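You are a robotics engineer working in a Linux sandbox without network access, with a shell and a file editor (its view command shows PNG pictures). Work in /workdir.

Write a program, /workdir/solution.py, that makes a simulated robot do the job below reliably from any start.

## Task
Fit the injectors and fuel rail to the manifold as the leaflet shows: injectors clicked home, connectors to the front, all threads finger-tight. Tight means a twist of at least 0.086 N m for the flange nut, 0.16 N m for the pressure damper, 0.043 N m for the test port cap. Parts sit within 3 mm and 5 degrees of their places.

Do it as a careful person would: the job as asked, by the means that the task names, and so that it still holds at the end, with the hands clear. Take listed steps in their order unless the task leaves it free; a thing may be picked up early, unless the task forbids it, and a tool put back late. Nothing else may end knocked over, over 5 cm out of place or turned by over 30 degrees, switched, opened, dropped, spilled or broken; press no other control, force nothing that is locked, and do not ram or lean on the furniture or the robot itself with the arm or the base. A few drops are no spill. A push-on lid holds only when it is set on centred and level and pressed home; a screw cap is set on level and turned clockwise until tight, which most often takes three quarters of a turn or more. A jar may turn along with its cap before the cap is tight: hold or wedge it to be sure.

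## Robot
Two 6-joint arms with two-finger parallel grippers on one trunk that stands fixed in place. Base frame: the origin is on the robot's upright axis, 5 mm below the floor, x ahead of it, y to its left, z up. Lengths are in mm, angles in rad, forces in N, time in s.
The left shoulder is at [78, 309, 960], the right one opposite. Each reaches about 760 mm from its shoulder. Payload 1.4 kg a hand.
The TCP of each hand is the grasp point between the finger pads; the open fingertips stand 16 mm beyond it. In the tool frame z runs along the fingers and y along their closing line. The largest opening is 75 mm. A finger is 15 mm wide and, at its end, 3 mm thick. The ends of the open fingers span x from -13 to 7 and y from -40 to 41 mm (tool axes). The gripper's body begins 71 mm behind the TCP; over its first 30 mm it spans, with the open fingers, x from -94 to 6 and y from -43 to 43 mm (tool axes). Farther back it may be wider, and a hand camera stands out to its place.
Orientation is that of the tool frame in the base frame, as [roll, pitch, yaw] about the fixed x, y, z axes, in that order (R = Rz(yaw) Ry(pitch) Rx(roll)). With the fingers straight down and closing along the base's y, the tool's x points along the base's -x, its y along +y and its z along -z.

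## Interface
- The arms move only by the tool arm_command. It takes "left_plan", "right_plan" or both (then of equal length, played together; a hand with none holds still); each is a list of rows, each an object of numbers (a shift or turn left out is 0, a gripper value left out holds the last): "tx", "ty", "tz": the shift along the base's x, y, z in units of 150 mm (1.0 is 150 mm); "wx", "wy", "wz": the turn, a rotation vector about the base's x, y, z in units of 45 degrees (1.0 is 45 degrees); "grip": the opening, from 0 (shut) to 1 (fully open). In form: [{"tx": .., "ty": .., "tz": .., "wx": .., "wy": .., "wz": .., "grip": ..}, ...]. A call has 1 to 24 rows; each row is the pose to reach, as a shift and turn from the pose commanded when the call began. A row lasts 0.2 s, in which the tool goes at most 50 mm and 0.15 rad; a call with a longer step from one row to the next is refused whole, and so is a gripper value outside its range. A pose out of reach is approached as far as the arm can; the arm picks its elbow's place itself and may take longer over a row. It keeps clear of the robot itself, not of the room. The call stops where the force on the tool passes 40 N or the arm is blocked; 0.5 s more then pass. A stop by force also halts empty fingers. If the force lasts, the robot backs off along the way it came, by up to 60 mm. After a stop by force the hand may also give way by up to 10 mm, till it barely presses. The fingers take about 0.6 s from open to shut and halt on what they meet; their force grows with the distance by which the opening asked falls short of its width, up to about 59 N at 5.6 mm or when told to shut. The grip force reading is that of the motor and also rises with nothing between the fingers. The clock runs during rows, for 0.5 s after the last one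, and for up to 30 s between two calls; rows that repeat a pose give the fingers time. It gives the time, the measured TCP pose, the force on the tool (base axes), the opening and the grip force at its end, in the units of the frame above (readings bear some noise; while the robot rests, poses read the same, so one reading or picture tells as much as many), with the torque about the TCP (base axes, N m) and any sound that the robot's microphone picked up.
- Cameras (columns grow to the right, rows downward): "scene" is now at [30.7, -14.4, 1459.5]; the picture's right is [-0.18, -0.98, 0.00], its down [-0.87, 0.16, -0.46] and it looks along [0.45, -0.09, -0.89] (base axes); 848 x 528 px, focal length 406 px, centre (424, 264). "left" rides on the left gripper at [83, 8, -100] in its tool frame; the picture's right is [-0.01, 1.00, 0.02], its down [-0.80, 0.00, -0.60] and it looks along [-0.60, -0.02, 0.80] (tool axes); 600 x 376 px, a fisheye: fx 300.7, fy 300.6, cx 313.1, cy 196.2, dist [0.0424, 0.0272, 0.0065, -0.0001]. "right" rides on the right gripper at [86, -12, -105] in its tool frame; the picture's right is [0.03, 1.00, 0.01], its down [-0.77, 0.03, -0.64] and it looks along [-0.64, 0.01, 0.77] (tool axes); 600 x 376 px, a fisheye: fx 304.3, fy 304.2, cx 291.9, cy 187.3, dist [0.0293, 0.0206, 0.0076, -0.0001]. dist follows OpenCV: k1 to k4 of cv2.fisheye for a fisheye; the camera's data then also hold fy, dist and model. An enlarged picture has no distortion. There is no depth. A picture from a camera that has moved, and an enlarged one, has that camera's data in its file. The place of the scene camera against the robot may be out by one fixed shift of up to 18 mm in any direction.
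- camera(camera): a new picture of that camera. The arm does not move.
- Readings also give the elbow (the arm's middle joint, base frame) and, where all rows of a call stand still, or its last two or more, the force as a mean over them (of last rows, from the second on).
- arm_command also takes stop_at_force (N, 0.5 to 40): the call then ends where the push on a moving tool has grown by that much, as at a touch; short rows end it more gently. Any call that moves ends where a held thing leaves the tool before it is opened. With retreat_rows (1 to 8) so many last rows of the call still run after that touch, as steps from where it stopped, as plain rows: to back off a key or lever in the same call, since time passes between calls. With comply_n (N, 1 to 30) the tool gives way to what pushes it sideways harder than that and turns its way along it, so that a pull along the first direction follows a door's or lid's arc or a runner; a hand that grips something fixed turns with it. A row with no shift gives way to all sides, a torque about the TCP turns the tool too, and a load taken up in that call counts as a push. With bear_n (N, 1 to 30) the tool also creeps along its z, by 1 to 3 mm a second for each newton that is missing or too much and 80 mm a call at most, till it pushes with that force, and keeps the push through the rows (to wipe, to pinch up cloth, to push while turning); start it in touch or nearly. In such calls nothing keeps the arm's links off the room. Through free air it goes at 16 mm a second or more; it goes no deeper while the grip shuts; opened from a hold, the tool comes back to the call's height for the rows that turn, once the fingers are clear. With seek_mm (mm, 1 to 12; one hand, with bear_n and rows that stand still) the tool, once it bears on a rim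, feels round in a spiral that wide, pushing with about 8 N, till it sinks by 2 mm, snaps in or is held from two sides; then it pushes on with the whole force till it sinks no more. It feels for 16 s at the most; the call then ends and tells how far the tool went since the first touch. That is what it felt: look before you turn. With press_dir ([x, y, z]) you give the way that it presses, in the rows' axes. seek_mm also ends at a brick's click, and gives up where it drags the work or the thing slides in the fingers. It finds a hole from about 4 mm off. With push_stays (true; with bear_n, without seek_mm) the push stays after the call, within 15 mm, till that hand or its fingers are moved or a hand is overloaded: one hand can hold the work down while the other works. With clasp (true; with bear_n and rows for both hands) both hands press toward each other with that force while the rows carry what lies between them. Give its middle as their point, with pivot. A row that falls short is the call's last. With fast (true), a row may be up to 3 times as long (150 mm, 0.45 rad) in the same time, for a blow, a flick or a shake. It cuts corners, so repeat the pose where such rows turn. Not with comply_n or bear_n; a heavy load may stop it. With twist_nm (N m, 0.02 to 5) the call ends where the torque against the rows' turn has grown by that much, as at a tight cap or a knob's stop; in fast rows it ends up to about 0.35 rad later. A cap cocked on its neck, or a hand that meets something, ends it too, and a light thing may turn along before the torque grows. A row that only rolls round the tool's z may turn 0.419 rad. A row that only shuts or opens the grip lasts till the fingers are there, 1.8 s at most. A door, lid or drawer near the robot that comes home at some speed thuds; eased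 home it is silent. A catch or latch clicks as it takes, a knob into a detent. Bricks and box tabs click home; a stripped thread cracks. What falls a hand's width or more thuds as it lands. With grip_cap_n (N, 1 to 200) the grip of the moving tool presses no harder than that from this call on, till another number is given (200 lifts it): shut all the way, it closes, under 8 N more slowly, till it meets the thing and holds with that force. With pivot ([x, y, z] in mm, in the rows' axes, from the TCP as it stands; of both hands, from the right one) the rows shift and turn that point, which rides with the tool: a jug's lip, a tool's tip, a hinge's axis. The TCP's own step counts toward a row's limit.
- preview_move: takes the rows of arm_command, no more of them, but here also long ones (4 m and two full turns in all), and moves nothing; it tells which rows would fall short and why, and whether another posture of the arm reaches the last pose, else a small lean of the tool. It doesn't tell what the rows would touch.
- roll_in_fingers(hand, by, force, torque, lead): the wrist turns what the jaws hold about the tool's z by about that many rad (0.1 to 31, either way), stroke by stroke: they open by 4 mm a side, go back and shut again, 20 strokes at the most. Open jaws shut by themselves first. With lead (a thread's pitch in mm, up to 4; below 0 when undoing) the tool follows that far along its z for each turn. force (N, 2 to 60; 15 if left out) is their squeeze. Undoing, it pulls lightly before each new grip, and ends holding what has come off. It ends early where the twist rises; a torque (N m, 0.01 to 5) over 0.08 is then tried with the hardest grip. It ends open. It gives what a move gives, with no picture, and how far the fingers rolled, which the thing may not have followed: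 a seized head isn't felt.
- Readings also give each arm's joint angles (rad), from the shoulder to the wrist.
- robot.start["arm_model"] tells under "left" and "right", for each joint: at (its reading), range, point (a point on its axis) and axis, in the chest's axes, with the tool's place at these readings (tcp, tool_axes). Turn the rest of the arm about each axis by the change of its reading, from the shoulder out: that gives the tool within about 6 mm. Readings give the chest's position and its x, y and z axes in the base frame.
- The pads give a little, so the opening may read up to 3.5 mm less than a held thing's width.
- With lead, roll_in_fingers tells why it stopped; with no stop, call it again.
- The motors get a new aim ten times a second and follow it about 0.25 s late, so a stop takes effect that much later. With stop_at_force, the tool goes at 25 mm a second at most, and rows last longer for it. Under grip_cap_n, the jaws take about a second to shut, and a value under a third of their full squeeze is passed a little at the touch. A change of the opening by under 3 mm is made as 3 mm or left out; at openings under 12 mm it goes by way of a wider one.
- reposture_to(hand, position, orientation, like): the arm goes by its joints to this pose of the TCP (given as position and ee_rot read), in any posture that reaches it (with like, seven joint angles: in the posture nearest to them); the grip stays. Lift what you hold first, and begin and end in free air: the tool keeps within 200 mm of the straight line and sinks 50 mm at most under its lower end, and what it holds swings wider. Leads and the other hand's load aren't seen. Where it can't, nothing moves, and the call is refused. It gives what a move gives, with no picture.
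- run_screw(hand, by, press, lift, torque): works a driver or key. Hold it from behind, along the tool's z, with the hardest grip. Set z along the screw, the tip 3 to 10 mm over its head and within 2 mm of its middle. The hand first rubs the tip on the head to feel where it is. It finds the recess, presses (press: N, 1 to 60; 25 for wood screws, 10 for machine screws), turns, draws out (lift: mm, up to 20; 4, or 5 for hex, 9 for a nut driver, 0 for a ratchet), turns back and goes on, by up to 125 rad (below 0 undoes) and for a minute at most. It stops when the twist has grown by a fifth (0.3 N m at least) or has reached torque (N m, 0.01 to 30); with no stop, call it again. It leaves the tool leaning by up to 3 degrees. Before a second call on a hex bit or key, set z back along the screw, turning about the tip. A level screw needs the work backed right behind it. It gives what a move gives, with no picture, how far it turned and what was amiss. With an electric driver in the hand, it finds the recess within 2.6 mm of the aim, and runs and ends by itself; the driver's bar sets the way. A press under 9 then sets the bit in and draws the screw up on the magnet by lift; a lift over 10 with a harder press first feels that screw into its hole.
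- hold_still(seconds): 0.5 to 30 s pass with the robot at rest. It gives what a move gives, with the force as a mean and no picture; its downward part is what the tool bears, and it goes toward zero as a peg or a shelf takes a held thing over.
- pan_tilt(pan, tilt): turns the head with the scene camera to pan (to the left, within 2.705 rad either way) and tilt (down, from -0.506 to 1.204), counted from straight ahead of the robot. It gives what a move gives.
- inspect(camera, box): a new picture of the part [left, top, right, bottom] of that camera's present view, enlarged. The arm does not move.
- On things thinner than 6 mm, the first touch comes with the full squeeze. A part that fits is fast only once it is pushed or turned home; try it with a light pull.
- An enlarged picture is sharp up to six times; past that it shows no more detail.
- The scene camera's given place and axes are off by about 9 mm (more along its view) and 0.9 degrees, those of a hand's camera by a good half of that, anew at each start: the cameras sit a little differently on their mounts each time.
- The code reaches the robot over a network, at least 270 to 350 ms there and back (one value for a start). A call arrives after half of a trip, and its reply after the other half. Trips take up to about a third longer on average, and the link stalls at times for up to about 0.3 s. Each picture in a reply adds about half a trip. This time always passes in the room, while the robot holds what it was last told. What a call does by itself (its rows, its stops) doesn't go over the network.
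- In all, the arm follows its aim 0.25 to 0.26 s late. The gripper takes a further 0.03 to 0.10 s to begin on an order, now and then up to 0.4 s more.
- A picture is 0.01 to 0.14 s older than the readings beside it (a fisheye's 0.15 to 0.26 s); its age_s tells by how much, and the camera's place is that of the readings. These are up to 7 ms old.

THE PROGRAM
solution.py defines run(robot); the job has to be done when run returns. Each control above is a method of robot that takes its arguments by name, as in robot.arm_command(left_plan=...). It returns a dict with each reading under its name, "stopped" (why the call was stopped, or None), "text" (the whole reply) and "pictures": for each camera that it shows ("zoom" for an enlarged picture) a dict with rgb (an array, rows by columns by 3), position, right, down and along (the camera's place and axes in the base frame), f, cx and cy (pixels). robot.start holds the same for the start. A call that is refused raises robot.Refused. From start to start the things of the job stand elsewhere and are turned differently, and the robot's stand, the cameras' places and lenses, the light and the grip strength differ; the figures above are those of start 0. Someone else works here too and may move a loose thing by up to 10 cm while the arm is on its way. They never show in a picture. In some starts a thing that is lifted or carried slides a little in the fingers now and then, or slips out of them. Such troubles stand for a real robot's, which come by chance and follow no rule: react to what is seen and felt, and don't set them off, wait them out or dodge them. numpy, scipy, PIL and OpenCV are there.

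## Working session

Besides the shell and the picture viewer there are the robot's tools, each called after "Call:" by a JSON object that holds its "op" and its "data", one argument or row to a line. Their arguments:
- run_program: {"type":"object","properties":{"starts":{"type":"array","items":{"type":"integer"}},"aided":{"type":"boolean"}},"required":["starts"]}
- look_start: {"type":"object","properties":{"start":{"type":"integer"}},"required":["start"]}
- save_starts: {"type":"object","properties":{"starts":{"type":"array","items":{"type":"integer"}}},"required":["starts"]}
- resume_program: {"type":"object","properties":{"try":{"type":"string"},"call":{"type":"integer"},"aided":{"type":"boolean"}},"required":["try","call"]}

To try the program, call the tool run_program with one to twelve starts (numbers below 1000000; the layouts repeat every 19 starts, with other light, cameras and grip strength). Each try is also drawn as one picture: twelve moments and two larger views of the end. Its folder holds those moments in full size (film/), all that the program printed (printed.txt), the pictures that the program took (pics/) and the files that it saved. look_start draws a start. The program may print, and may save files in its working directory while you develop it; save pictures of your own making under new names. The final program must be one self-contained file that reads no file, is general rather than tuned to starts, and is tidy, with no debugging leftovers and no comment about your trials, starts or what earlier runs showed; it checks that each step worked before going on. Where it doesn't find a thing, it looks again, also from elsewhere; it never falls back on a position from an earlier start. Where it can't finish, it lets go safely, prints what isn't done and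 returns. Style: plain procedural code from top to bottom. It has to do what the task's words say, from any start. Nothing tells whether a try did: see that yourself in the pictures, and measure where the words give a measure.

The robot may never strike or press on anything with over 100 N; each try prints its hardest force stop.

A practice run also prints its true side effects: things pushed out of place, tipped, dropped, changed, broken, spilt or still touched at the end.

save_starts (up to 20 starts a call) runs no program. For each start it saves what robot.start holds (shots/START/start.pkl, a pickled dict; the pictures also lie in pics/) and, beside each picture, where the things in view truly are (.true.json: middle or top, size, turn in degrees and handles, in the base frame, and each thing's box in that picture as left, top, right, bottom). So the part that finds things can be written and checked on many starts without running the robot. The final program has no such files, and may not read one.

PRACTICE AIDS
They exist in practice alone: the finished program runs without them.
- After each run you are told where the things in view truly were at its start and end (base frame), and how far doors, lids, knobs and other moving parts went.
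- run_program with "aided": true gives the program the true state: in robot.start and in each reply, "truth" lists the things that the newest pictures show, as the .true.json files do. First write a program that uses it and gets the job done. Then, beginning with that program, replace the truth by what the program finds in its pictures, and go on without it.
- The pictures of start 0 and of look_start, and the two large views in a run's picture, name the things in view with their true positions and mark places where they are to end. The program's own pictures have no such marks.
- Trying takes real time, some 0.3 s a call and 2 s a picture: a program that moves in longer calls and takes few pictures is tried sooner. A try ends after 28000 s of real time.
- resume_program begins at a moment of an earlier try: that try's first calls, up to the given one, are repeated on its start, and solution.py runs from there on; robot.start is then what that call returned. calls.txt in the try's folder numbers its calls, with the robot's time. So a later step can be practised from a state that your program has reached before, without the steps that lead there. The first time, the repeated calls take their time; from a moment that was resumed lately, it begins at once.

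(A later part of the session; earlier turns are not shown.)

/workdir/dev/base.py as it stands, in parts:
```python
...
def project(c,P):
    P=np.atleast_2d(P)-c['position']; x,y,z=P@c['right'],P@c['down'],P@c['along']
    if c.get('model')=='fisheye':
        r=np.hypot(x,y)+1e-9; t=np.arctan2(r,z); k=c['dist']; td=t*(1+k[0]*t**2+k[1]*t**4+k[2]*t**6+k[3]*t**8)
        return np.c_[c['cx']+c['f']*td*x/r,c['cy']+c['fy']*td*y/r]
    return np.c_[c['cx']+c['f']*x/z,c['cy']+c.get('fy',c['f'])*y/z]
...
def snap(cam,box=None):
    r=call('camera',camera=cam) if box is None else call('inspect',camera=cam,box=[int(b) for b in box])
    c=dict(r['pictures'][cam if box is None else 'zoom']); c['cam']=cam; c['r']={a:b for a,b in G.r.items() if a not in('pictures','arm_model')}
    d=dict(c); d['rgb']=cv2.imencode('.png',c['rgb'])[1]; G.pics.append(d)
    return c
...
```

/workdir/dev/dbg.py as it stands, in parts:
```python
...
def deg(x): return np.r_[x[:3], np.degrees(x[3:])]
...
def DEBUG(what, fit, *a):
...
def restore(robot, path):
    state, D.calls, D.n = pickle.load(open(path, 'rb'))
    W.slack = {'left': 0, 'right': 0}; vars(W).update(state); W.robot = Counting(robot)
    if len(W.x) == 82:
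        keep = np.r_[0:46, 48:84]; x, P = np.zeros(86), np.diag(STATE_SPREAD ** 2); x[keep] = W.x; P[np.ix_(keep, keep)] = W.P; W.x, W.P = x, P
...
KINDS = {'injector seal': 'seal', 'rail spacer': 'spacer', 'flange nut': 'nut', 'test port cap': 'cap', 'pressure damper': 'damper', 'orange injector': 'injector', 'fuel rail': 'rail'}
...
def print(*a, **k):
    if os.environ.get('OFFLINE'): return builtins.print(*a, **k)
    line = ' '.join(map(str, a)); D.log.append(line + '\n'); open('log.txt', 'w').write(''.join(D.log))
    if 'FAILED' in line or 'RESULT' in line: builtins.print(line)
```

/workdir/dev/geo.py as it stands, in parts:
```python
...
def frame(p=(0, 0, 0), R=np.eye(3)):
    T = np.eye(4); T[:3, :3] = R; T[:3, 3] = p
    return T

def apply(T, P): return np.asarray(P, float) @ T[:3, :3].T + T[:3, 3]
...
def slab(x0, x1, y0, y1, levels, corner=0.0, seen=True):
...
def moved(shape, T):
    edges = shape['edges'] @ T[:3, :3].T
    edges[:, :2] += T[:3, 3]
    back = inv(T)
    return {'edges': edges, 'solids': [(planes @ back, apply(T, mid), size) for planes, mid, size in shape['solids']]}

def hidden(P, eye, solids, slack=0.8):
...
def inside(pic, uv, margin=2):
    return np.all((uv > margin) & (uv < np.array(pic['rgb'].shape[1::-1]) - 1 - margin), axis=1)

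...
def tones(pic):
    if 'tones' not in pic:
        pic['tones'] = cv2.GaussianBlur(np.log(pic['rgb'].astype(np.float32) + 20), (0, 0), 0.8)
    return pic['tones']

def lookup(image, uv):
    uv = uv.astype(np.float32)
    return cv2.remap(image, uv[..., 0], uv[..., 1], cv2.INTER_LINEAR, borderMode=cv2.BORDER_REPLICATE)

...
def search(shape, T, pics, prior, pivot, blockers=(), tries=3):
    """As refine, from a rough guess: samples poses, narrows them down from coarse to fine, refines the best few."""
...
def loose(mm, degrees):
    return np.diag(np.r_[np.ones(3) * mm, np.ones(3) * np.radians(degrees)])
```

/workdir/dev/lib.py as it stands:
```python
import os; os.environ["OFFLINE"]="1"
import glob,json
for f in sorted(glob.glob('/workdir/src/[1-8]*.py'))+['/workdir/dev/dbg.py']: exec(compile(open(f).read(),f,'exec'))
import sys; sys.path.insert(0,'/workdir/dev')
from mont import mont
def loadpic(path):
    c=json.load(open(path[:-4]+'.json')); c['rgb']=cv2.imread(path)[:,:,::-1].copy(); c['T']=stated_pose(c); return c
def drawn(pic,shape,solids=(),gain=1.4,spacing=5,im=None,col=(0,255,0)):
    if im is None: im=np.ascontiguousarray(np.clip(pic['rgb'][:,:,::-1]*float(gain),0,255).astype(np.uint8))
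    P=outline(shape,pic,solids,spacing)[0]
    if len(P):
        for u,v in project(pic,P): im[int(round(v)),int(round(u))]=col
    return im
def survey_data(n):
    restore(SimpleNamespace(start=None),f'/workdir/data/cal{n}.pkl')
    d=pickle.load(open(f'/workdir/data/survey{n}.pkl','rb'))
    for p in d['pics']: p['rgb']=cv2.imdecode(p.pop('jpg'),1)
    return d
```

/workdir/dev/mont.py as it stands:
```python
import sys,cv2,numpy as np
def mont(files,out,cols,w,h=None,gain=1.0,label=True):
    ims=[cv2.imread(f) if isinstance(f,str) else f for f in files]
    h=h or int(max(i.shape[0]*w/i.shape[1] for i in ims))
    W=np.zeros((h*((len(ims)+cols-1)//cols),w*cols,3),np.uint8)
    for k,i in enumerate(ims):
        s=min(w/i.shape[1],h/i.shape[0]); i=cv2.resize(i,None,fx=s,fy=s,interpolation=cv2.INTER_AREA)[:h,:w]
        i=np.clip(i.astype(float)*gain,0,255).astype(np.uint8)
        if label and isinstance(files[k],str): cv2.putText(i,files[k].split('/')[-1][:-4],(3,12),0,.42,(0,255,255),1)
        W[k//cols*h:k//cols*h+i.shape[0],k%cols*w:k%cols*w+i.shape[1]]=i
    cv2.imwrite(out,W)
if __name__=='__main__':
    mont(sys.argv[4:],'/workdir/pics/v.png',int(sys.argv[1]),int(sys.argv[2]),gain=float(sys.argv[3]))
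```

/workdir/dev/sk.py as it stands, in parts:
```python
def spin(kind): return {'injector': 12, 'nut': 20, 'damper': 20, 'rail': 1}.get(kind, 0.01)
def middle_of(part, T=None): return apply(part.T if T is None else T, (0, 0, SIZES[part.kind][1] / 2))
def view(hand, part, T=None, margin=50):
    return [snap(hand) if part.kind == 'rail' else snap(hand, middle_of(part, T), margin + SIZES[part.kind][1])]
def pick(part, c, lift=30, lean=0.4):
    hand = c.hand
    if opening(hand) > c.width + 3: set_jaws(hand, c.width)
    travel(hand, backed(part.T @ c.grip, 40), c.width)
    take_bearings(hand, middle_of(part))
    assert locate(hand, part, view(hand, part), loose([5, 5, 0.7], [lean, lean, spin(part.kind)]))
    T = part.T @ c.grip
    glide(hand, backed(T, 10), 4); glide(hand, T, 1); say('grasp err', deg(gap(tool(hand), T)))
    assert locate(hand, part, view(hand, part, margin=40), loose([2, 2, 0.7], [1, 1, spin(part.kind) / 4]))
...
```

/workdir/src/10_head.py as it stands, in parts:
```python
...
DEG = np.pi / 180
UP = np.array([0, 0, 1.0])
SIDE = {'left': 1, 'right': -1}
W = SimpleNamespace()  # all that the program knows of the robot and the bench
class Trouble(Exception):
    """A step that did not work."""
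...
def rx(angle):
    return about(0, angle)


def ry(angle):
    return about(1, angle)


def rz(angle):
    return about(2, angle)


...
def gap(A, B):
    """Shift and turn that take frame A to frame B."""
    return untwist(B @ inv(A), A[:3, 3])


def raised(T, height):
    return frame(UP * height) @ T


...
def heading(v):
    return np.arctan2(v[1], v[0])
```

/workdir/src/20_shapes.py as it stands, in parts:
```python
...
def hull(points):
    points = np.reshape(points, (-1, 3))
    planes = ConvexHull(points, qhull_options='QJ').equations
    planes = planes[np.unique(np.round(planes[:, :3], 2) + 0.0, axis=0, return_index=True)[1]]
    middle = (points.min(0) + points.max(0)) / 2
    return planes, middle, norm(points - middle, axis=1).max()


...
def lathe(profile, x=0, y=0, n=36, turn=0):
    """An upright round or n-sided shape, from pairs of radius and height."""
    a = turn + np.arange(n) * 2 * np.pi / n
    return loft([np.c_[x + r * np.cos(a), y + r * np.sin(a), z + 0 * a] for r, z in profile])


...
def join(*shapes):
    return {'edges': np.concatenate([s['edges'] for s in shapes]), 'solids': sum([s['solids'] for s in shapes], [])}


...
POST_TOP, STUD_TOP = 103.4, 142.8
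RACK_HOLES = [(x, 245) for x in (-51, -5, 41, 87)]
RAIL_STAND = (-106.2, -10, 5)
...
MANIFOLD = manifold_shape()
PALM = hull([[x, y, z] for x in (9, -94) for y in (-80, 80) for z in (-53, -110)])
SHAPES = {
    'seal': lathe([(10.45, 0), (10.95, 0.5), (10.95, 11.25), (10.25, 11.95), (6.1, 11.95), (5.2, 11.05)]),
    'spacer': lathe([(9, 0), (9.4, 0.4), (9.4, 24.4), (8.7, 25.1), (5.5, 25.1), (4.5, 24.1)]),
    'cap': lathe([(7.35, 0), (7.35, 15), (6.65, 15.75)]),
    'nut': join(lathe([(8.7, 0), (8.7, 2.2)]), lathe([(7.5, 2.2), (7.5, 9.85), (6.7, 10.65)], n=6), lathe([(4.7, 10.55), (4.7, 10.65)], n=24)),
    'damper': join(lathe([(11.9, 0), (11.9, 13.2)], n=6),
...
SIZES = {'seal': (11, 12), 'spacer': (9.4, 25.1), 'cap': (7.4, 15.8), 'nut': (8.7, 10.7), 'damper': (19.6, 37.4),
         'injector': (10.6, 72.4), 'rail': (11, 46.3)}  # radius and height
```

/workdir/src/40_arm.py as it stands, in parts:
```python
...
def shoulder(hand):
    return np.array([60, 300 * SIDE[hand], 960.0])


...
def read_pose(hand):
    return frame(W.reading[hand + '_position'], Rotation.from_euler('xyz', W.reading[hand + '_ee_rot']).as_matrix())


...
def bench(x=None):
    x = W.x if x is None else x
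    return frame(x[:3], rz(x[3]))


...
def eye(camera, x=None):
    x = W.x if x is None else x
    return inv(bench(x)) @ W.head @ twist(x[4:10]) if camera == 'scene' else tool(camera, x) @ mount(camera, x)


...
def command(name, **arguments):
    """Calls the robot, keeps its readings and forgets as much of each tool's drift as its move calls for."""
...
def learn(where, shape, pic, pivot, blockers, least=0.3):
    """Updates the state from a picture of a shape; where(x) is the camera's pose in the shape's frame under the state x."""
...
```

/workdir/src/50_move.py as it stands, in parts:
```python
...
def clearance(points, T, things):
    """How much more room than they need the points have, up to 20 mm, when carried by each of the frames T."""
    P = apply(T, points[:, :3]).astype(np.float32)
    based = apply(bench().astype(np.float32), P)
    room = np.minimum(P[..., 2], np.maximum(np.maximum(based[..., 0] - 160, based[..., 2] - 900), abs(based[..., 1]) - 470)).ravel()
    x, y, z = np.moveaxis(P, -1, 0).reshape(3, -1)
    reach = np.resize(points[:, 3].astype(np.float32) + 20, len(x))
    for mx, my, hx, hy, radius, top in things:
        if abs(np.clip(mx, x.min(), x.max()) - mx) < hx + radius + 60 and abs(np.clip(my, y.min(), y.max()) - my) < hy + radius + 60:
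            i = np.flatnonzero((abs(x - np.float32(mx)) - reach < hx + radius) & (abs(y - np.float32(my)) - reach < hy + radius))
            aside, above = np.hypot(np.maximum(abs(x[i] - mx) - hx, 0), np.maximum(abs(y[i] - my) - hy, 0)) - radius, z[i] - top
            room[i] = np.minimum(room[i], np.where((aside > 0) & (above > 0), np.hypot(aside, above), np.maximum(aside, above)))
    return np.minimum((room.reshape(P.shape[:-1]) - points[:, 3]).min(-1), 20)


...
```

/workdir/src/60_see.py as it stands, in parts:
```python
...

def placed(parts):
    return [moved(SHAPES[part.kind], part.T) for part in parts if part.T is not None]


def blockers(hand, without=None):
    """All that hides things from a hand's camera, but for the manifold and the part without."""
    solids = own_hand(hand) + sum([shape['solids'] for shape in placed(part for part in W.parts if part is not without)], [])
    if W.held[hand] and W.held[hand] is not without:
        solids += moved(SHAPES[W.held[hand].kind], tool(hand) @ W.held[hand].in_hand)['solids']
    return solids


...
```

View /workdir/pics/v.png

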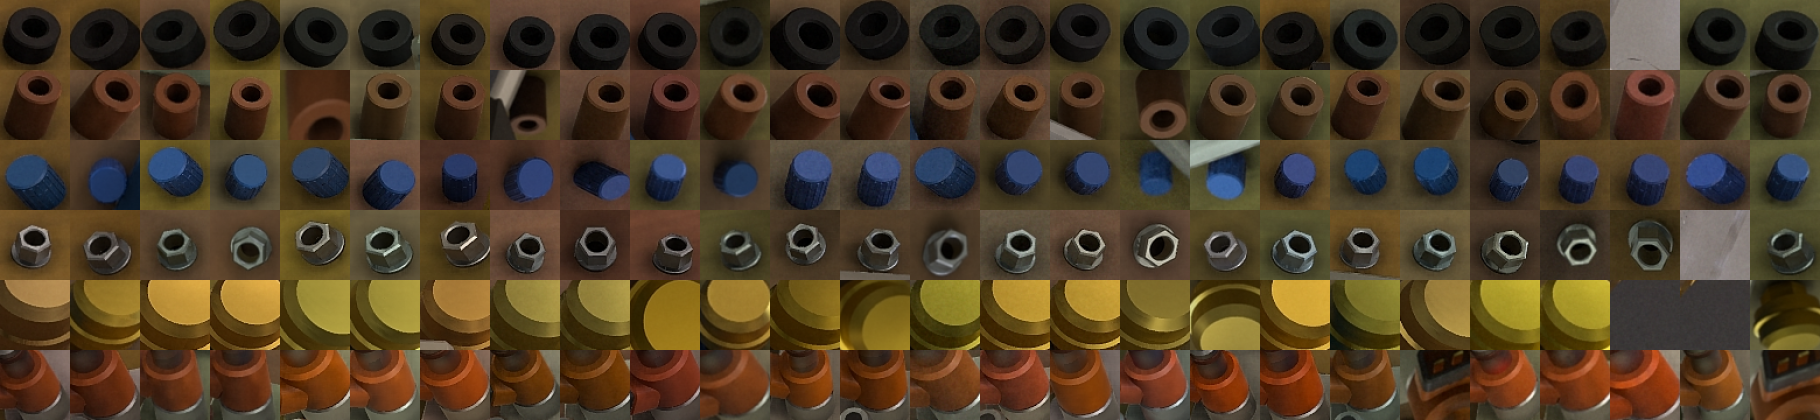

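```bash
cd /workdir && cat > dev/p8.py <<'EOF'
exec(open('/workdir/dev/lib.py').read())
ims=[]
for n in (2,8,9,13,14,15,18):
    d=survey_data(n)
    ts=[t for t in d['truth'] if t['name']=='orange injector']
    t=max(ts,key=lambda t:abs(t['tilt'])+abs(t['foot_top_z'][0]-d['M'][2,3]-5)); print(n,t,d['M'][2,3]); p=apply(inv(d['M']),t['centre'])
    ps=sorted([pic for pic in d['pics'][1:] if inside(pic,project(pic,p),10)[0]],key=lambda pic:-pic['f']/norm(pic['T'][:3,3]-p)*(1+inside(pic,project(pic,p),70)[0]))[:2]
    for pic in ps:
        s=int(pic['f']/norm(pic['T'][:3,3]-p)*140); ims.append(cv2.resize(cv2.getRectSubPix(pic['rgb'][:,:,::-1].copy(),(s,s),tuple(project(pic,p)[0])),(300,300)))
mont(ims,'/workdir/pics/v.png',6,300,gain=1.6)
EOF
python dev/p8.py
```

```text
2 {'name': 'orange injector', 'centre': [406.0, 130.0, 741.0], 'size': [21.0, 37.0, 74.0], 'yaw': -132.0, 'tilt': 90, 'foot_top_z': [730.0, 753.0]} 732.0
8 {'name': 'orange injector', 'centre': [389.0, 143.0, 751.0], 'size': [21.0, 37.0, 74.0], 'yaw': 7.0, 'tilt': 90, 'foot_top_z': [739.0, 763.0]} 741.0
9 {'name': 'orange injector', 'centre': [389.0, 156.0, 777.0], 'size': [21.0, 37.0, 74.0], 'yaw': 83.0, 'tilt': 7, 'foot_top_z': [738.0, 816.0]} 735.0
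13 {'name': 'orange injector', 'centre': [368.0, 344.0, 790.0], 'size': [21.0, 37.0, 74.0], 'yaw': 28.0, 'tilt': 4, 'foot_top_z': [752.0, 829.0]} 748.0
14 {'name': 'orange injector', 'centre': [386.0, 113.0, 745.0], 'size': [21.0, 37.0, 74.0], 'yaw': -67.0, 'tilt': 97, 'foot_top_z': [728.0, 762.0]} 733.0
15 {'name': 'orange injector', 'centre': [473.0, 310.0, 757.0], 'size': [21.0, 37.0, 74.0], 'yaw': 1.0, 'tilt': 90, 'foot_top_z': [738.0, 776.0]} 738.0
18 {'name': 'orange injector', 'centre': [426.0, 104.0, 742.0], 'size': [21.0, 37.0, 74.0], 'yaw': -179.0, 'tilt': 92, 'foot_top_z': [727.0, 756.0]} 730.0
```

View /workdir/pics/v.png

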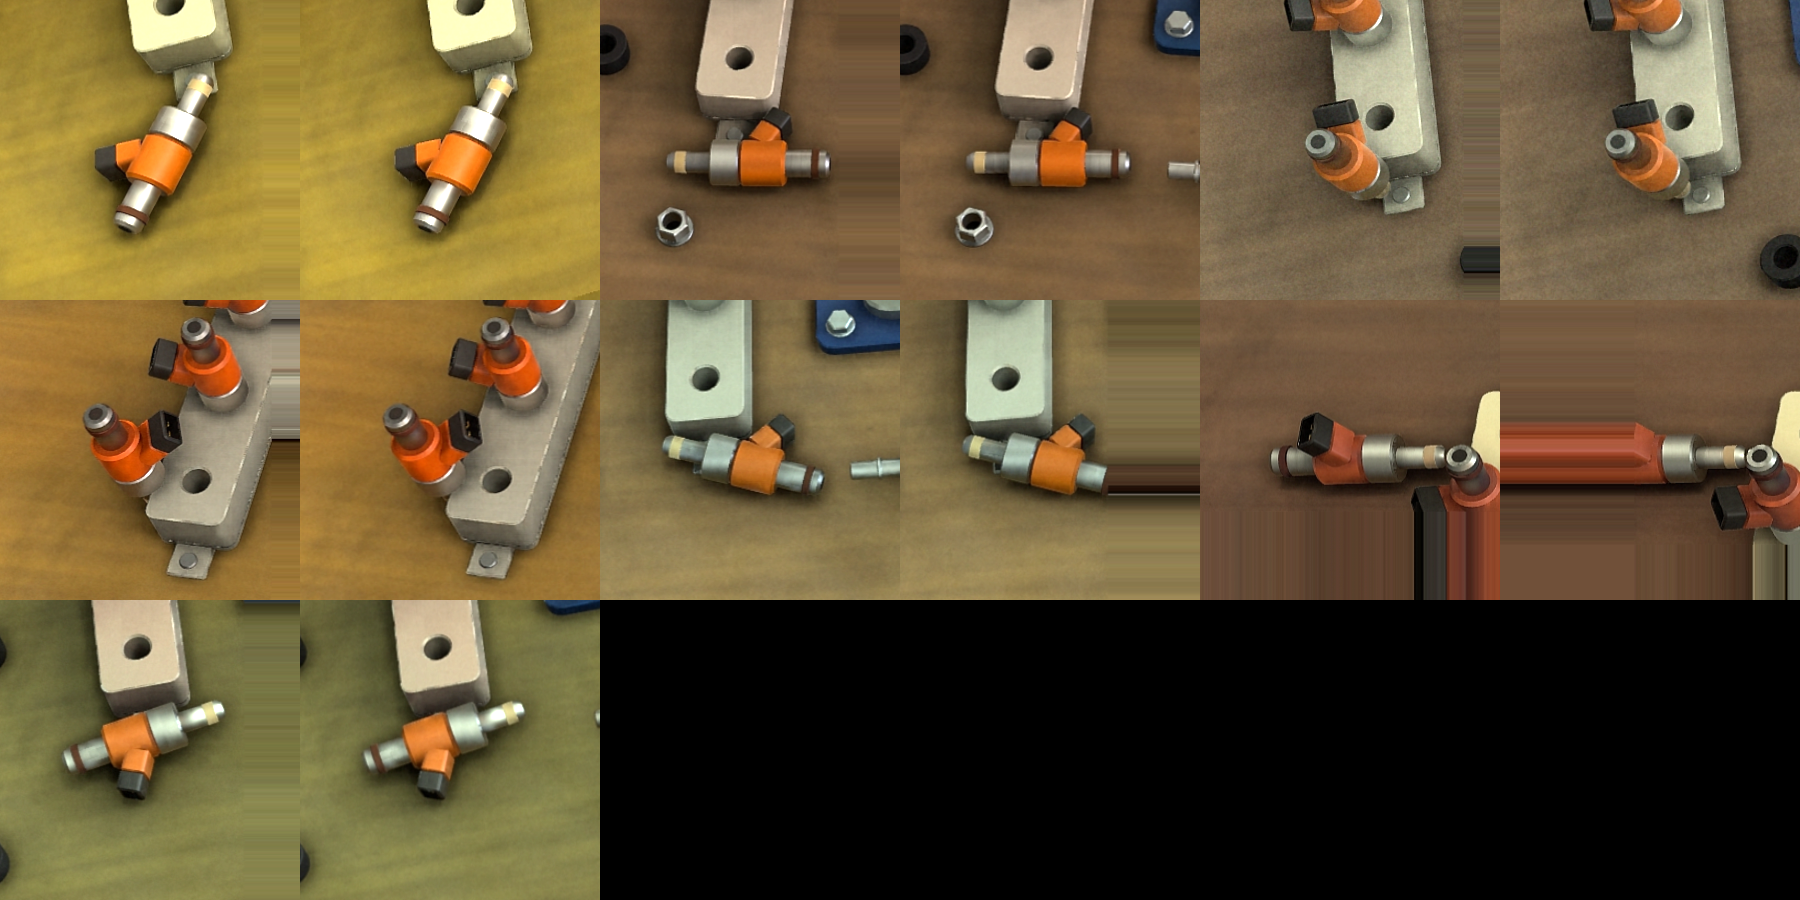

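```bash
cd /workdir && cat > dev/p9.py <<'EOF'
exec(open('/workdir/dev/lib.py').read())
ims=[]
for n in range(19):
    d=survey_data(n)
    t=[t for t in d['truth'] if t['name']=='leaflet']
    if not t: print(n,'none'); continue
    t=t[0]; R=rz(np.radians(t['yaw']+90)-heading(d['M'][:3,0])); p=apply(inv(d['M']),t['centre'])*[1,1,0]-R@[96.5,0,0]
    print(n,p,round(np.degrees(heading(R[:,0]))),t['size'],[x['name'] for x in d['truth'] if x['name'] not in KINDS and x['name']!='leaflet'])
    pic=d['pics'][0]; a=60*DEG
    if n in (0,4,6,9,11,15): ims.append(drawn(pic,moved(slab(0,297,-210,210,[(0,-4),(0,0)]),frame(p+UP*4,R@ry(-a))),spacing=1)[:330,150:650])
mont(ims,'/workdir/pics/v.png',3,600)
EOF
python dev/p9.py
```

```text
0 [228.25 -47.16   0.  ] -8 [420.0, 193.0, 265.0] []
1 [237.44 -69.84   0.  ] -6 [420.0, 193.0, 265.0] []
2 [263.77  61.38   0.  ] -5 [420.0, 193.0, 265.0] []
3 [236.28   3.07   0.  ] 12 [420.0, 193.0, 265.0] []
4 [277.53  30.24   0.  ] 0 [420.0, 193.0, 265.0] []
5 [222.81  64.76   0.  ] -4 [420.0, 193.0, 265.0] ['carb cleaner can']
6 [225.2   43.78   0.  ] 0 [420.0, 193.0, 265.0] []
7 [249.6 -96.7   0. ] -6 [420.0, 193.0, 265.0] []
8 [256.73  69.32   0.  ] -3 [420.0, 193.0, 265.0] []
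9 [231.16 -50.86   0.  ] 9 [420.0, 193.0, 265.0] []
10 [283.94 135.99   0.  ] -3 [420.0, 193.0, 265.0] []
11 [262.48  60.9    0.  ] -7 [420.0, 193.0, 265.0] ['carb cleaner can']
12 [249.5  -20.52   0.  ] 13 [420.0, 193.0, 265.0] []
13 [216.42  26.37   0.  ] -3 [420.0, 193.0, 265.0] []
14 [176.38  22.56   0.  ] 2 [420.0, 193.0, 265.0] []
15 [222.17   9.71   0.  ] -2 [420.0, 193.0, 265.0] ['carb cleaner can']
16 [220.91 -34.12   0.  ] -1 [420.0, 193.0, 265.0] []
17 [254.96 -31.78   0.  ] -2 [420.0, 193.0, 265.0] []
18 [247.79  52.69   0.  ] 0 [420.0, 193.0, 265.0] []
```

View /workdir/pics/v.png

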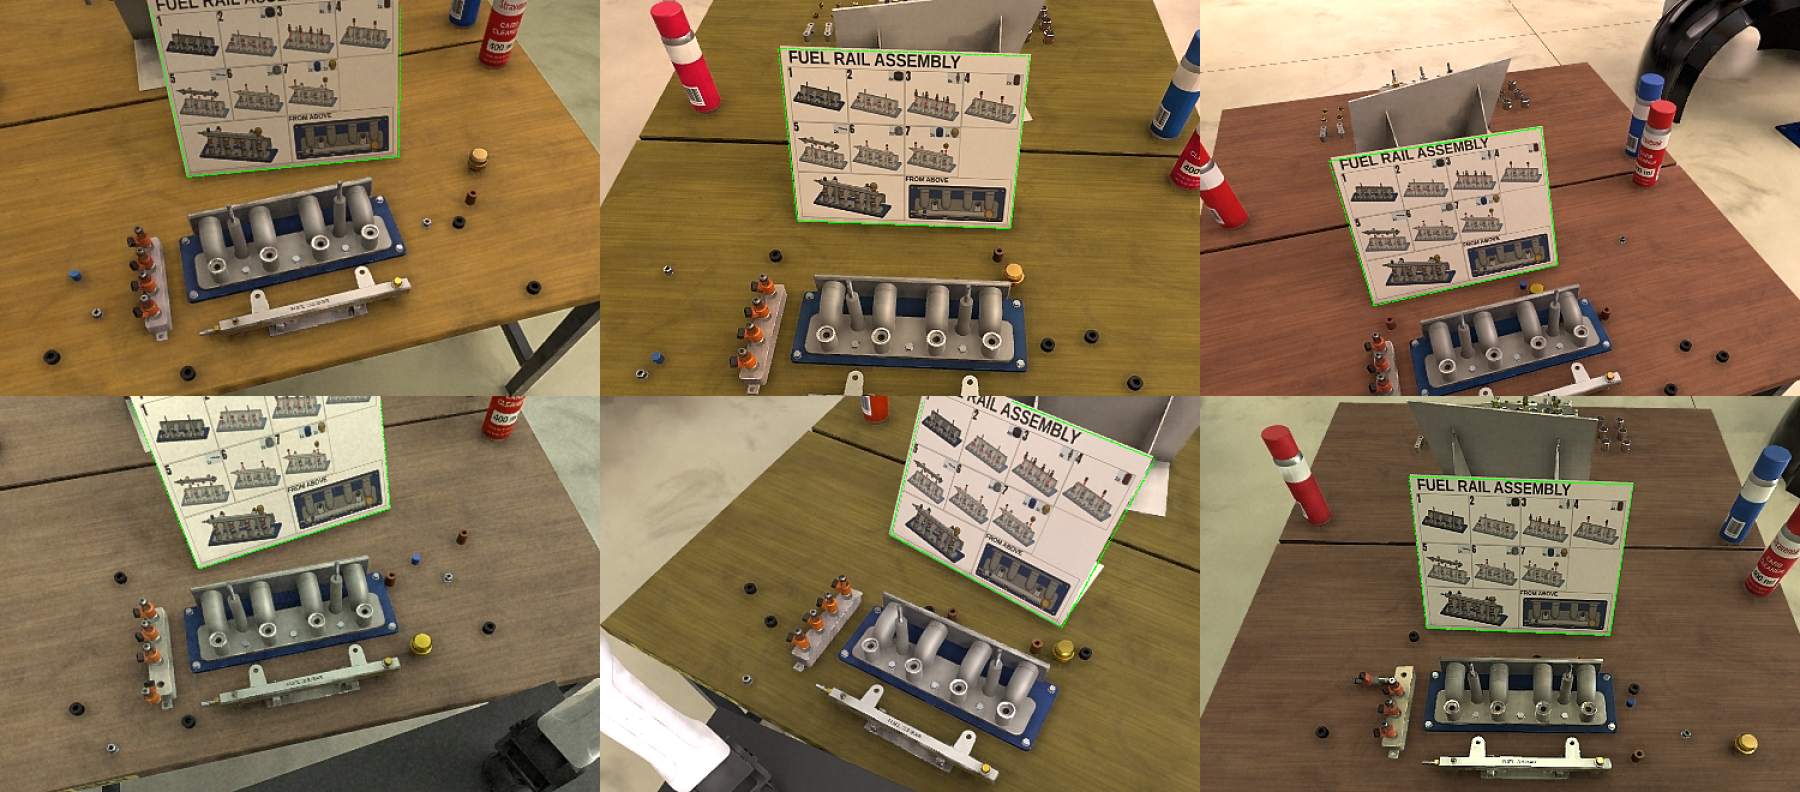

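```bash
cd /workdir && python - <<'EOF'
s=open('/workdir/src/50_move.py').read()
old=s[s.index("    based = apply(bench()"):s.index("    x, y, z = np.moveaxis(P, -1, 0).reshape(3, -1)")]
new='''    x, y, z = np.moveaxis(apply(bench().astype(np.float32), P), -1, 0).reshape(3, -1)
    trunk = np.maximum(np.maximum(x - 160, z - 900), abs(y) - 470)
    x, y, z = np.moveaxis(apply(inv(W.leaflet).astype(np.float32), P), -1, 0).reshape(3, -1)
    leaflet = np.maximum(np.maximum(0.5 * z - 0.87 * x, z - 262), abs(y) - 210) - 5
'''
s=s.replace(old,new).replace("    reach = np.resize(","    room = np.minimum(z, np.minimum(trunk, leaflet))\n    reach = np.resize(")
open('/workdir/src/50_move.py','w').write(s)
s=open('/workdir/src/20_shapes.py').read()
s=s.replace("PALM = hull","LEAFLET = moved(slab(0, 297, -210, 210, [(0, -4), (0, 0)]), frame(UP * 4, ry(-np.pi / 3)))\nPALM = hull")
s=s.replace("RACK_HOLES = [(x, 245) for x in (-51, -5, 41, 87)]","RACK_HOLES = [(x, 245) for x in (-50, -4, 42, 88)]")
s=s.replace("""    'nut': join(lathe([(8.7, 0), (8.7, 2.2)]), lathe([(7.5, 2.2), (7.5, 9.85), (6.7, 10.65)], n=6), lathe([(4.7, 10.55), (4.7, 10.65)], n=24)),""","""    'nut': join(lathe([(8.55, 0), (8.55, 2.15)]), lathe([(7.4, 2.15), (7.4, 9.7), (6.6, 10.5)], n=6), lathe([(4.6, 10.4), (4.6, 10.5)], n=24)),""")
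open('/workdir/src/20_shapes.py','w').write(s)
s=open('/workdir/dev/dbg.py').read()
s=s.replace("W.slack = {'left': 0, 'right': 0}; vars(W).update(state)","W.slack = {'left': 0, 'right': 0}; W.leaflet = frame((300, 0, 0)); vars(W).update(state)")
open('/workdir/dev/dbg.py','w').write(s)
EOF
cat > src/65_find.py <<'EOF'
# ---------------------------------------------------------------- finding things

# The colour of each kind and its spread: red less green, blue less green and brightness, as logarithms.
OPPONENTS = np.array([[1, -1, 0], [0, -1, 1], [1 / 3, 1 / 3, 1 / 3]])
COLOURS = {'injector': ((0.52, -0.52, 4.2), (0.13, 0.2, 0.3)), 'damper': ((0.19, -0.82, 4.5), (0.1, 0.2, 0.35)),
           'cap': ((-0.3, 0.37, 4.25), (0.2, 0.13, 0.4)), 'spacer': ((0.35, -0.32, 3.9), (0.1, 0.12, 0.28)),
           'seal': ((0.03, -0.08, 3.7), (0.08, 0.08, 0.2)), 'nut': ((0.04, -0.1, 4.4), (0.08, 0.08, 0.35))}
PLAN = np.stack(np.meshgrid(np.arange(-195, 330, 3.0), np.arange(-591, 592, 3.0), [0.0], indexing='ij'), -1)[:, :, 0]


def grid_of_frames(xs, ys, yaws):
    x, y, yaw = (v.ravel() for v in np.meshgrid(xs, ys, yaws))
    return frame(np.c_[x, y, 0 * x], rz(yaw))


def means_under(pic, image, frames, points):
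    """The mean of an image under the points, for each of the frames that carry them."""
    u, v = np.clip(project(pic, apply(frames, points).reshape(-1, 3)).round(), 0, np.array(image.shape[::-1]) - 1).astype(int).T
    return image[v, u].reshape(len(frames), -1).mean(1)


def plate_guesses(pic):
    """The likeliest poses of the manifold, from its blue plate, in a picture whose pose is given in the base frame."""
    red, blue, _ = np.moveaxis(tones(pic) @ OPPONENTS.T, -1, 0)
    blueness = cv2.GaussianBlur(np.clip(4 * (blue - red - 0.1), 0, 1), (0, 0), 2.5)
    frames = raised(grid_of_frames(np.arange(200, 700, 12), np.arange(-480, 481, 16), np.arange(-64, 65, 4) * DEG), W.x[2])
    rim = [(-24, y, 7) for y in range(-180, 181, 40)] + [(x, y, 7) for x in (0, 35, 70) for y in (-184, 184)] + [(72, y, 7) for y in (-88, 0, 88)]
    around = [(-60, y, 0) for y in (-150, 0, 150)] + [(x, y, 0) for x in (-24, 70) for y in (-225, 225)] + [(15, y, 18) for y in (-110, 0, 110)]
    frames = frames[np.argsort(means_under(pic, blueness, frames, around) - means_under(pic, blueness, frames, rim))]
    for _ in range(3):
        yield frames[0]
        frames = frames[norm(frames[:, :3, 3] - frames[0, :3, 3], axis=1) > 40]


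def find_manifold():
    """Finds the bench frame with the scene camera, which turns about if it has to."""
    for pan in (None, -0.6, 0.6):
        if pan is not None:
            command('pan_tilt', pan=pan, tilt=1.0)
        W.lenses['scene'] = snap('scene')
        for guess in plate_guesses({**W.lenses['scene'], 'T': W.head}):
            W.x[:4] = *guess[:3, 3], heading(guess[:3, 0])
            if learn(lambda x: eye('scene', x), MANIFOLD, snap('scene', np.array([10, 30, 30.0]), 340), MIDDLE, arm_solids(), 0.4):
                return
    raise Trouble('the manifold is not to be seen')


def find_leaflet(pic):
    """The pose of the leaflet, from its white margin against the bench."""
    white = tones(pic).min(2)
    sheet = frame(UP * 4, ry(-np.pi / 3))
    T = frame((240, 0, 0))
    for x, y, yaw, insets in ((8, 14, 2.5, (5, 13)), (1.5, 2, 0.5, (3, 7))):
        frames = T @ grid_of_frames(np.arange(-14, 15) * x, np.arange(-16, 17) * y, np.arange(-9, 10) * yaw * DEG)
        margin, beyond = ([p for d in np.multiply(insets, side) for p in [(d, y, 0) for y in np.linspace(-190, 190, 8)]
                           + [(x, s * (210 - d), 0) for x in (20, 60, 100, 140) for s in (-1, 1)]] for side in (1, -1))
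        T = frames[np.argmax(means_under(pic, white, frames @ sheet, margin) - means_under(pic, white, frames @ sheet, beyond))]
    return T


def arm_solids():
    """Rough solids around both arms."""
    cube = np.array([(x, y, z) for x in (-1, 1) for y in (-1, 1) for z in (-1, 1)]) * 50
    solids = []
    for hand in SIDE:
        chain = [shoulder(hand) - UP * 60, shoulder(hand), W.reading[hand + '_elbow'], *apply(read_pose(hand), [(-44, 0, -220), (-20, 0, -30)])]
        solids += [hull(apply(inv(bench()), np.r_[a + cube, b + cube])) for a, b in zip(chain, chain[1:])]
    return solids


def rests(kind, fallen):
    """The ways that a part can stand or, if it is fallen, lie: its axes, and the spread of its turns about them."""
    if not fallen:
        if kind == 'injector':
            return [(rz(k * np.pi / 3), (4, 4, 20)) for k in range(6)]
        return [(np.eye(3), (0.3, 0.3, SPIN[kind]))]
    tilts = {'nut': [106], 'damper': [76, 101]}.get(kind, [90])
    rolls = (83, 150, 210, 277) if kind == 'injector' else [30]
    ways = [(rz(k * np.pi / 6) @ ry(tilt * DEG) @ rz(roll * DEG), (8, 8, SPIN[kind])) for k in range(12) for tilt in tilts for roll in rolls]
    return ways + [(rx(np.pi), (0.3, 0.3, SPIN[kind]))] * (kind in ('nut', 'cap', 'damper'))


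def colour_miss(kind, T, pic, solids):
    """By how many spreads the colour in the picture differs from that of a part at T."""
    radius, height = SIZES[kind]
    a = np.arange(40) * 2.4
    heights = np.linspace(34, 50, 40) if kind == 'injector' else np.linspace(0.3, 0.95, 40) * height
    P = apply(T, np.c_[0.7 * radius * np.cos(a), 0.7 * radius * np.sin(a), heights])
    P = P[~hidden(P, pic['T'][:3, 3], solids)]
    if not len(P):
        return np.inf
    return norm((OPPONENTS @ np.median(lookup(tones(pic), project(pic, P)[None])[0], axis=0) - COLOURS[kind][0]) / COLOURS[kind][1])


def spots_of_colour(kind, pic, solids):
    """Points over the bench where the picture has a spot of a kind's colour, the best first."""
    radius, height = SIZES[kind]
    P = PLAN + UP * min(0.8 * height, 30)
    uv = project(pic, P.reshape(-1, 3))
    seen = inside(pic, uv)
    seen[seen] = ~hidden(P.reshape(-1, 3)[seen], pic['T'][:3, 3], solids)
    seen = seen.reshape(P.shape[:2]).astype(np.float32)
    colour = lookup(tones(pic), uv.reshape(*seen.shape, 2)) @ OPPONENTS.T
    like = seen * np.exp(-0.5 * (((colour - COLOURS[kind][0]) / COLOURS[kind][1]) ** 2).sum(-1))
    near, far = (cv2.GaussianBlur(np.dstack([like, seen]), (0, 0), size * radius / 3) for size in (0.6, 2))
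    score = (near[..., 0] - near[..., 1] * far[..., 0] / (far[..., 1] + 1e-3)) / np.sqrt(near[..., 1] + 0.02)
    peaks = (score >= cv2.dilate(score, np.ones((9, 9)))) & (score > 0.08)
    return P[peaks][np.argsort(-score[peaks])]


def identify(kind, pic, spot, solids, fallen):
    """The pose of the part of a kind that a picture shows in line with a spot, if it shows one."""
    shape, (radius, height), eye = SHAPES[kind], SIZES[kind], pic['T'][:3, 3]
    fits = []
    for R, turns in rests(kind, fallen):
        middle = R @ UP * (42 if kind == 'injector' else 0.6 * height)
        level = middle[2] - (shape['edges'][:, 0] @ R[2]).min()
        point = spot + (eye - spot) * (level - spot[2]) / (eye[2] - spot[2])
        prior = loose((radius / 2, radius / 2, 0.7), 0) + loose(0, turns, R)
        fits.append((search(shape, frame(point - middle, R), [pic], prior, point, solids, 1), prior, point))
    fit, prior, point = max(fits, key=lambda entry: entry[0].quality * min(entry[0].count, 40))
    fit = search(shape, fit.T, [pic], prior / 2, point, solids, 2)
    miss = colour_miss(kind, fit.T, pic, solids)
    DEBUG('identify', fit, kind, miss, pic)
    return fit.T if fit.count > 24 and fit.quality > 0.4 + 0.012 * miss ** 2 else None


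def missing():
    return [part for part in W.parts if part.T is None and all(part is not held for held in W.held.values())]


def search_picture(pic, own, fallen=False):
    """Places those missing parts that a picture shows; own are the robot's solids that hide things in it."""
    for kind in COLOURS:
        for spot in spots_of_colour(kind, pic, own + scenery())[:6] if any(part.kind == kind for part in missing()) else []:
            wanted = [part for part in missing() if part.kind == kind]
            taken = [middle_of(part) for part in W.parts if part.T is not None]
            if wanted and all(norm(spot - other) > 16 for other in taken):
                T = identify(kind, pic, spot, own + scenery(), fallen)
                if T is not None and all(norm(middle_of(wanted[0], T) - other) > 12 for other in taken):
                    wanted[0].T = T


EOF
python - <<'EOF'
s=open('/workdir/src/60_see.py').read()
s=s.replace('''def blockers(hand, without=None):''','''def middle_of(part, T=None):
    return apply(part.T if T is None else T, (0, 0, SIZES[part.kind][1] / 2))


def scenery(without=None):
    """The solids of all that stands on the bench."""
    shapes = [MANIFOLD, moved(LEAFLET, W.leaflet)] + placed(part for part in W.parts if part is not without)
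    return sum([shape['solids'] for shape in shapes], [])


def blockers(hand, without=None):''').replace("def placed(parts):","""MIDDLE = np.array([40, 0, 40.0])  # of the manifold
SPIN = {'seal': 0.01, 'spacer': 0.01, 'cap': 0.01, 'nut': 20, 'damper': 20, 'injector': 16, 'rail': 1}  # doubt of a turn about the axis


def placed(parts):""")
open('/workdir/src/60_see.py','w').write(s)
EOF
cat > dev/q1.py <<'EOF'
exec(open('/workdir/dev/lib.py').read())
for n in range(19):
    d=survey_data(n); pic=d['pics'][0]; M=bench(); W.x[2]=743; t0=time.time()
    g=next(plate_guesses({**pic,'T':W.head})); t1=time.time(); W.x[2]=M[2,3]
    L=find_leaflet(pic); t=[t for t in d['truth'] if t['name']=='leaflet'][0]; R=rz(np.radians(t['yaw']+90)-heading(d['M'][:3,0])); p=apply(inv(d['M']),t['centre'])*[1,1,0]-R@[96.5,0,0]
    print(n,deg(gap(g,M)),deg(gap(L,frame(p,R))),round(t1-t0,1),round(time.time()-t1,1))
EOF
python dev/q1.py
```

```text
0 [ 3.13  7.68  0.28  0.    0.   -0.34] [-0.45 -3.71  0.    0.    0.    0.5 ] 0.2 0.1
1 [-29.22   4.22   3.8    0.     0.    -0.85] [ 2.11 -3.56  0.    0.    0.   -0.  ] 0.1 0.1
2 [  5.1   -8.43 -10.21   0.     0.     1.15] [-0.75 -0.6   0.    0.    0.    1.  ] 0.1 0.1
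3 [-10.94  -8.87  -3.83   0.     0.     0.22] [ 0.75 -1.81  0.    0.    0.    1.  ] 0.1 0.1
4 [ 1.81 -5.55  2.04  0.    0.   -0.97] [0.53 2.24 0.   0.   0.   0.5 ] 0.1 0.1
5 [ 4.03 -7.92  0.26  0.    0.    0.19] [1.34 2.5  0.   0.   0.   0.5 ] 0.1 0.1
6 [-14.29 -11.99  -5.88   0.     0.     0.97] [-1.8   1.78  0.    0.    0.    1.  ] 0.1 0.1
7 [-11.34  -4.99  -1.14   0.     0.     2.4 ] [ 1.25 -2.68  0.    0.    0.   -0.  ] 0.2 0.1
8 [-19.57 -10.29   0.93   0.     0.    -0.99] [-0.59  1.44  0.    0.    0.   -0.  ] 0.1 0.1
9 [-11.19   8.23  -7.47   0.     0.     1.09] [1.33 1.46 0.   0.   0.   0.  ] 0.1 0.1
10 [-16.72 -26.21   1.12   0.     0.     0.64] [ 0.77 -0.42  0.    0.    0.    1.  ] 0.1 0.1
11 [-18.23  -5.45   3.49   0.     0.     2.51] [ 2.8  -2.81  0.    0.    0.   -0.  ] 0.1 0.1
12 [-17.91 -10.63  -4.33   0.     0.     2.37] [ 1.93 -0.35  0.    0.    0.    0.5 ] 0.1 0.1
13 [-24.52 -26.57   4.07   0.     0.     2.81] [ 0.42 -1.63  0.    0.    0.   -0.5 ] 0.1 0.1
14 [-9.01 15.78 -2.21  0.    0.    1.46] [0.38 0.56 0.   0.   0.   0.  ] 0.2 0.1
15 [-11.04 -20.62  -1.73   0.     0.     2.35] [ 0.18  1.56  0.    0.    0.   -0.5 ] 0.1 0.1
16 [16.43  3.06 -2.44  0.    0.    0.08] [ 1.92 -0.53  0.    0.    0.    0.5 ] 0.1 0.1
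17 [ 2.52 -5.01 -3.15  0.    0.   -2.32] [ 0.55 -1.85  0.    0.    0.    0.5 ] 0.1 0.1
18 [  0.34 -12.7  -13.48   0.     0.     1.22] [ 1.38 -1.38  0.    0.    0.    0.  ] 0.1 0.1
```

```bash
cd /workdir && cat >> src/65_find.py <<'EOF'
def search_holders(pic, own):
    """Places the missing parts that stand in the rack or on the rail's stand."""
    for kind, place in [('rail', RAIL_STAND)] + [('injector', (x, y, 5)) for x, y in RACK_HOLES]:
        wanted = [part for part in missing() if part.kind == kind]
        if wanted and all(part.T is None or norm(part.T[:3, 3] - place) > 10 for part in W.parts):
            fits = [search(SHAPES[kind], frame(place, rz(k * np.pi / 3)), [pic], loose((2, 2, 0.7), (1, 1, SPIN[kind])), np.add(place, UP * 12), own + scenery(), 1)
                    for k in range(1 if kind == 'rail' else 6)]
            fit = max(fits, key=lambda fit: fit.quality)
            DEBUG('identify', fit, kind, 0, pic)
            if fit.quality > 0.42 and fit.count > 50:
                wanted[0].T = fit.T


EOF
cat > dev/q2.py <<'EOF'
exec(open('/workdir/dev/lib.py').read())
log=[]
def DEBUG(what,fit,kind,miss,pic): log.append((kind,fit,miss,pic))
ims=[]
for n in map(int,sys.argv[1:]):
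    d=survey_data(n); W.leaflet=find_leaflet(d['pics'][0]); t0=time.time(); log.clear()
    truth=[(KINDS[t['name']],apply(inv(d['M']),t['centre'])) for t in d['truth'] if t['name'] in KINDS]
    for p in W.parts: p.T=None
    pics=[p for p in d['pics'][1:] if 'dist' not in p]
    for p in (pics[2],pics[6]): search_holders(p,arm_solids())
    for fallen in (False,True):
        for p in pics: search_picture(p,arm_solids() if p['cam']=='scene' else p['blockers'],fallen)
    err=lambda k,T:min(norm(apply(T,(0,0,SIZES[k][1]/2))-c) for kk,c in truth if kk==k)
    print(n,round(time.time()-t0),'s missing',[p.kind for p in missing()],'wrong',[(p.kind,p.T[:3,3]) for p in W.parts if p.T is not None and err(p.kind,p.T)>{'rail':25,'injector':14}.get(p.kind,6)])
    acc=[l for l in log if any(l[1].T is p.T for p in W.parts)]; rej=[l for l in log if not any(l[1].T is p.T for p in W.parts)]
    sc=lambda l:l[1].quality-0.012*l[2]**2; show=lambda l:f"{l[0]} q{l[1].quality:.2f} n{l[1].count} m{l[2]:.1f} e{err(l[0],l[1].T):.0f}"
    print('    weakest',[show(l) for l in sorted(acc,key=sc)[:2]],len(rej),'rejected',[show(l) for l in sorted([l for l in rej if l[1].count>15],key=lambda l:-sc(l))[:3]])
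    for l in acc:
        if l[0]=='injector' and l[2]>0:
            pic=l[3]; p=apply(l[1].T,(0,0,36)); s=int(pic['f']/norm(pic['T'][:3,3]-p)*100); ims.append(cv2.resize(cv2.getRectSubPix(drawn(pic,moved(SHAPES['injector'],l[1].T),spacing=3),(s,s),tuple(project(pic,p)[0])),(300,300)))
if ims: mont(ims,'/workdir/pics/v.png',7,260)
EOF
OMP_NUM_THREADS=1 python dev/q2.py $(seq 0 18)
```

```text
0 30 s missing ['damper'] wrong []
    weakest ['nut q0.53 n44 m1.3 e3', 'injector q0.53 n234 m0.0 e7'] 83 rejected ['seal q0.52 n31 m3.7 e268', 'damper q0.33 n266 m1.3 e523', 'cap q0.33 n47 m1.3 e557']
1 9 s missing [] wrong [('spacer', array([ 26.57, 288.52,  11.18]))]
    weakest ['nut q0.53 n106 m1.1 e1', 'injector q0.55 n243 m0.0 e7'] 79 rejected ['injector q0.62 n45 m0.0 e7', 'spacer q0.38 n78 m1.7 e109', 'cap q0.39 n47 m1.9 e72']
2 29 s missing [] wrong []
    weakest ['damper q0.42 n249 m0.9 e4', 'injector q0.53 n241 m2.5 e8'] 100 rejected ['injector q0.36 n78 m1.5 e609', 'injector q0.35 n44 m1.5 e37', 'damper q0.28 n242 m1.1 e12']
3 6 s missing [] wrong []
    weakest ['injector q0.51 n234 m0.0 e8', 'nut q0.54 n88 m1.4 e1'] 30 rejected ['nut q0.26 n67 m1.6 e430', 'nut q0.25 n95 m1.6 e340', 'nut q0.19 n22 m0.6 e122']
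4 12 s missing [] wrong [('nut', array([-117.92,   42.47,    9.07]))]
    weakest ['nut q0.44 n78 m1.3 e391', 'spacer q0.51 n27 m1.0 e2'] 81 rejected ['seal q0.56 n23 m3.9 e220', 'nut q0.39 n88 m1.6 e470', 'nut q0.39 n78 m1.5 e521']
5 5 s missing [] wrong []
    weakest ['spacer q0.49 n59 m0.4 e2', 'injector q0.53 n257 m0.0 e10'] 21 rejected ['seal q0.49 n29 m3.3 e102', 'nut q0.24 n90 m0.7 e185', 'seal q0.24 n32 m1.1 e61']
6 23 s missing [] wrong [('spacer', array([  87.49, -204.32,   10.28]))]
    weakest ['spacer q0.48 n46 m2.1 e21', 'spacer q0.57 n107 m2.1 e3'] 118 rejected ['spacer q0.55 n91 m2.5 e3', 'spacer q0.54 n79 m2.6 e4', 'cap q0.35 n49 m1.3 e145']
7 5 s missing [] wrong []
    weakest ['nut q0.43 n95 m0.8 e2', 'injector q0.51 n264 m0.0 e8'] 29 rejected ['injector q0.49 n47 m0.0 e7', 'nut q0.30 n18 m1.3 e202', 'nut q0.29 n91 m1.5 e352']
8 19 s missing [] wrong []
    weakest ['injector q0.47 n255 m2.1 e7', 'nut q0.53 n103 m0.3 e2'] 65 rejected ['cap q0.37 n46 m1.5 e67', 'cap q0.48 n46 m3.6 e357', 'nut q0.34 n21 m1.7 e258']
9 6 s missing [] wrong []
    weakest ['nut q0.48 n100 m0.4 e2', 'injector q0.51 n236 m0.0 e9'] 36 rejected ['injector q0.60 n43 m0.0 e9', 'seal q0.47 n30 m2.7 e263', 'nut q0.30 n88 m0.8 e288']
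10 6 s missing [] wrong []
    weakest ['spacer q0.45 n69 m0.9 e2', 'injector q0.50 n232 m0.0 e8'] 40 rejected ['injector q0.68 n27 m0.0 e9', 'spacer q0.61 n96 m1.9 e1', 'nut q0.28 n88 m1.0 e300']
11 5 s missing [] wrong []
    weakest ['spacer q0.51 n95 m0.9 e2', 'injector q0.52 n139 m0.0 e7'] 17 rejected ['nut q0.24 n87 m0.9 e253', 'spacer q0.20 n50 m0.2 e14', 'nut q0.18 n99 m1.0 e295']
12 5 s missing [] wrong [('cap', array([ -22.36, -181.84,    0.15]))]
    weakest ['cap q0.48 n44 m2.6 e270', 'nut q0.47 n96 m0.9 e1'] 17 rejected ['nut q0.27 n94 m1.6 e306', 'nut q0.24 n104 m1.3 e382', 'nut q0.24 n92 m1.5 e380']
13 17 s missing [] wrong [('damper', array([-216.63,    9.09,   13.52]))]
    weakest ['damper q0.49 n262 m1.4 e313', 'injector q0.57 n239 m2.6 e13'] 71 rejected ['seal q0.53 n25 m3.8 e290', 'seal q0.54 n27 m3.9 e279', 'seal q0.47 n28 m3.8 e290']
14 13 s missing [] wrong [('nut', array([-118.23,   51.75,    9.38]))]
    weakest ['nut q0.42 n84 m1.1 e294', 'injector q0.48 n238 m1.4 e7'] 74 rejected ['nut q0.38 n81 m0.9 e174', 'seal q0.51 n30 m3.6 e146', 'nut q0.27 n97 m1.1 e290']
15 14 s missing [] wrong []
    weakest ['injector q0.42 n117 m1.2 e9', 'spacer q0.53 n42 m0.8 e2'] 64 rejected ['seal q0.56 n23 m3.4 e251', 'injector q0.33 n39 m1.3 e40', 'seal q0.31 n47 m1.4 e127']
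16 22 s missing ['damper'] wrong [('nut', array([-118.22,   42.31,    9.2 ]))]
    weakest ['nut q0.44 n80 m1.7 e284', 'nut q0.46 n116 m0.7 e1'] 70 rejected ['nut q0.38 n88 m1.8 e283', 'nut q0.34 n38 m1.0 e2', 'damper q0.36 n29 m1.8 e366']
17 13 s missing ['seal', 'seal', 'spacer', 'damper'] wrong [('spacer', array([ -98.96, -132.6 ,   13.21])), ('nut', array([-118.65,  -86.78,    9.63])), ('nut', array([-119.08,  -52.91,    9.76]))]
    weakest ['nut q0.43 n88 m0.8 e268', 'nut q0.45 n78 m0.8 e235'] 65 rejected ['injector q0.61 n33 m0.0 e8', 'nut q0.47 n18 m1.4 e254', 'seal q0.53 n51 m3.5 e296']
18 11 s missing [] wrong []
    weakest ['injector q0.47 n239 m1.3 e8', 'injector q0.47 n67 m0.0 e8'] 44 rejected ['nut q0.26 n77 m0.5 e469', 'nut q0.24 n112 m0.5 e342', 'seal q0.25 n59 m1.4 e78']
```

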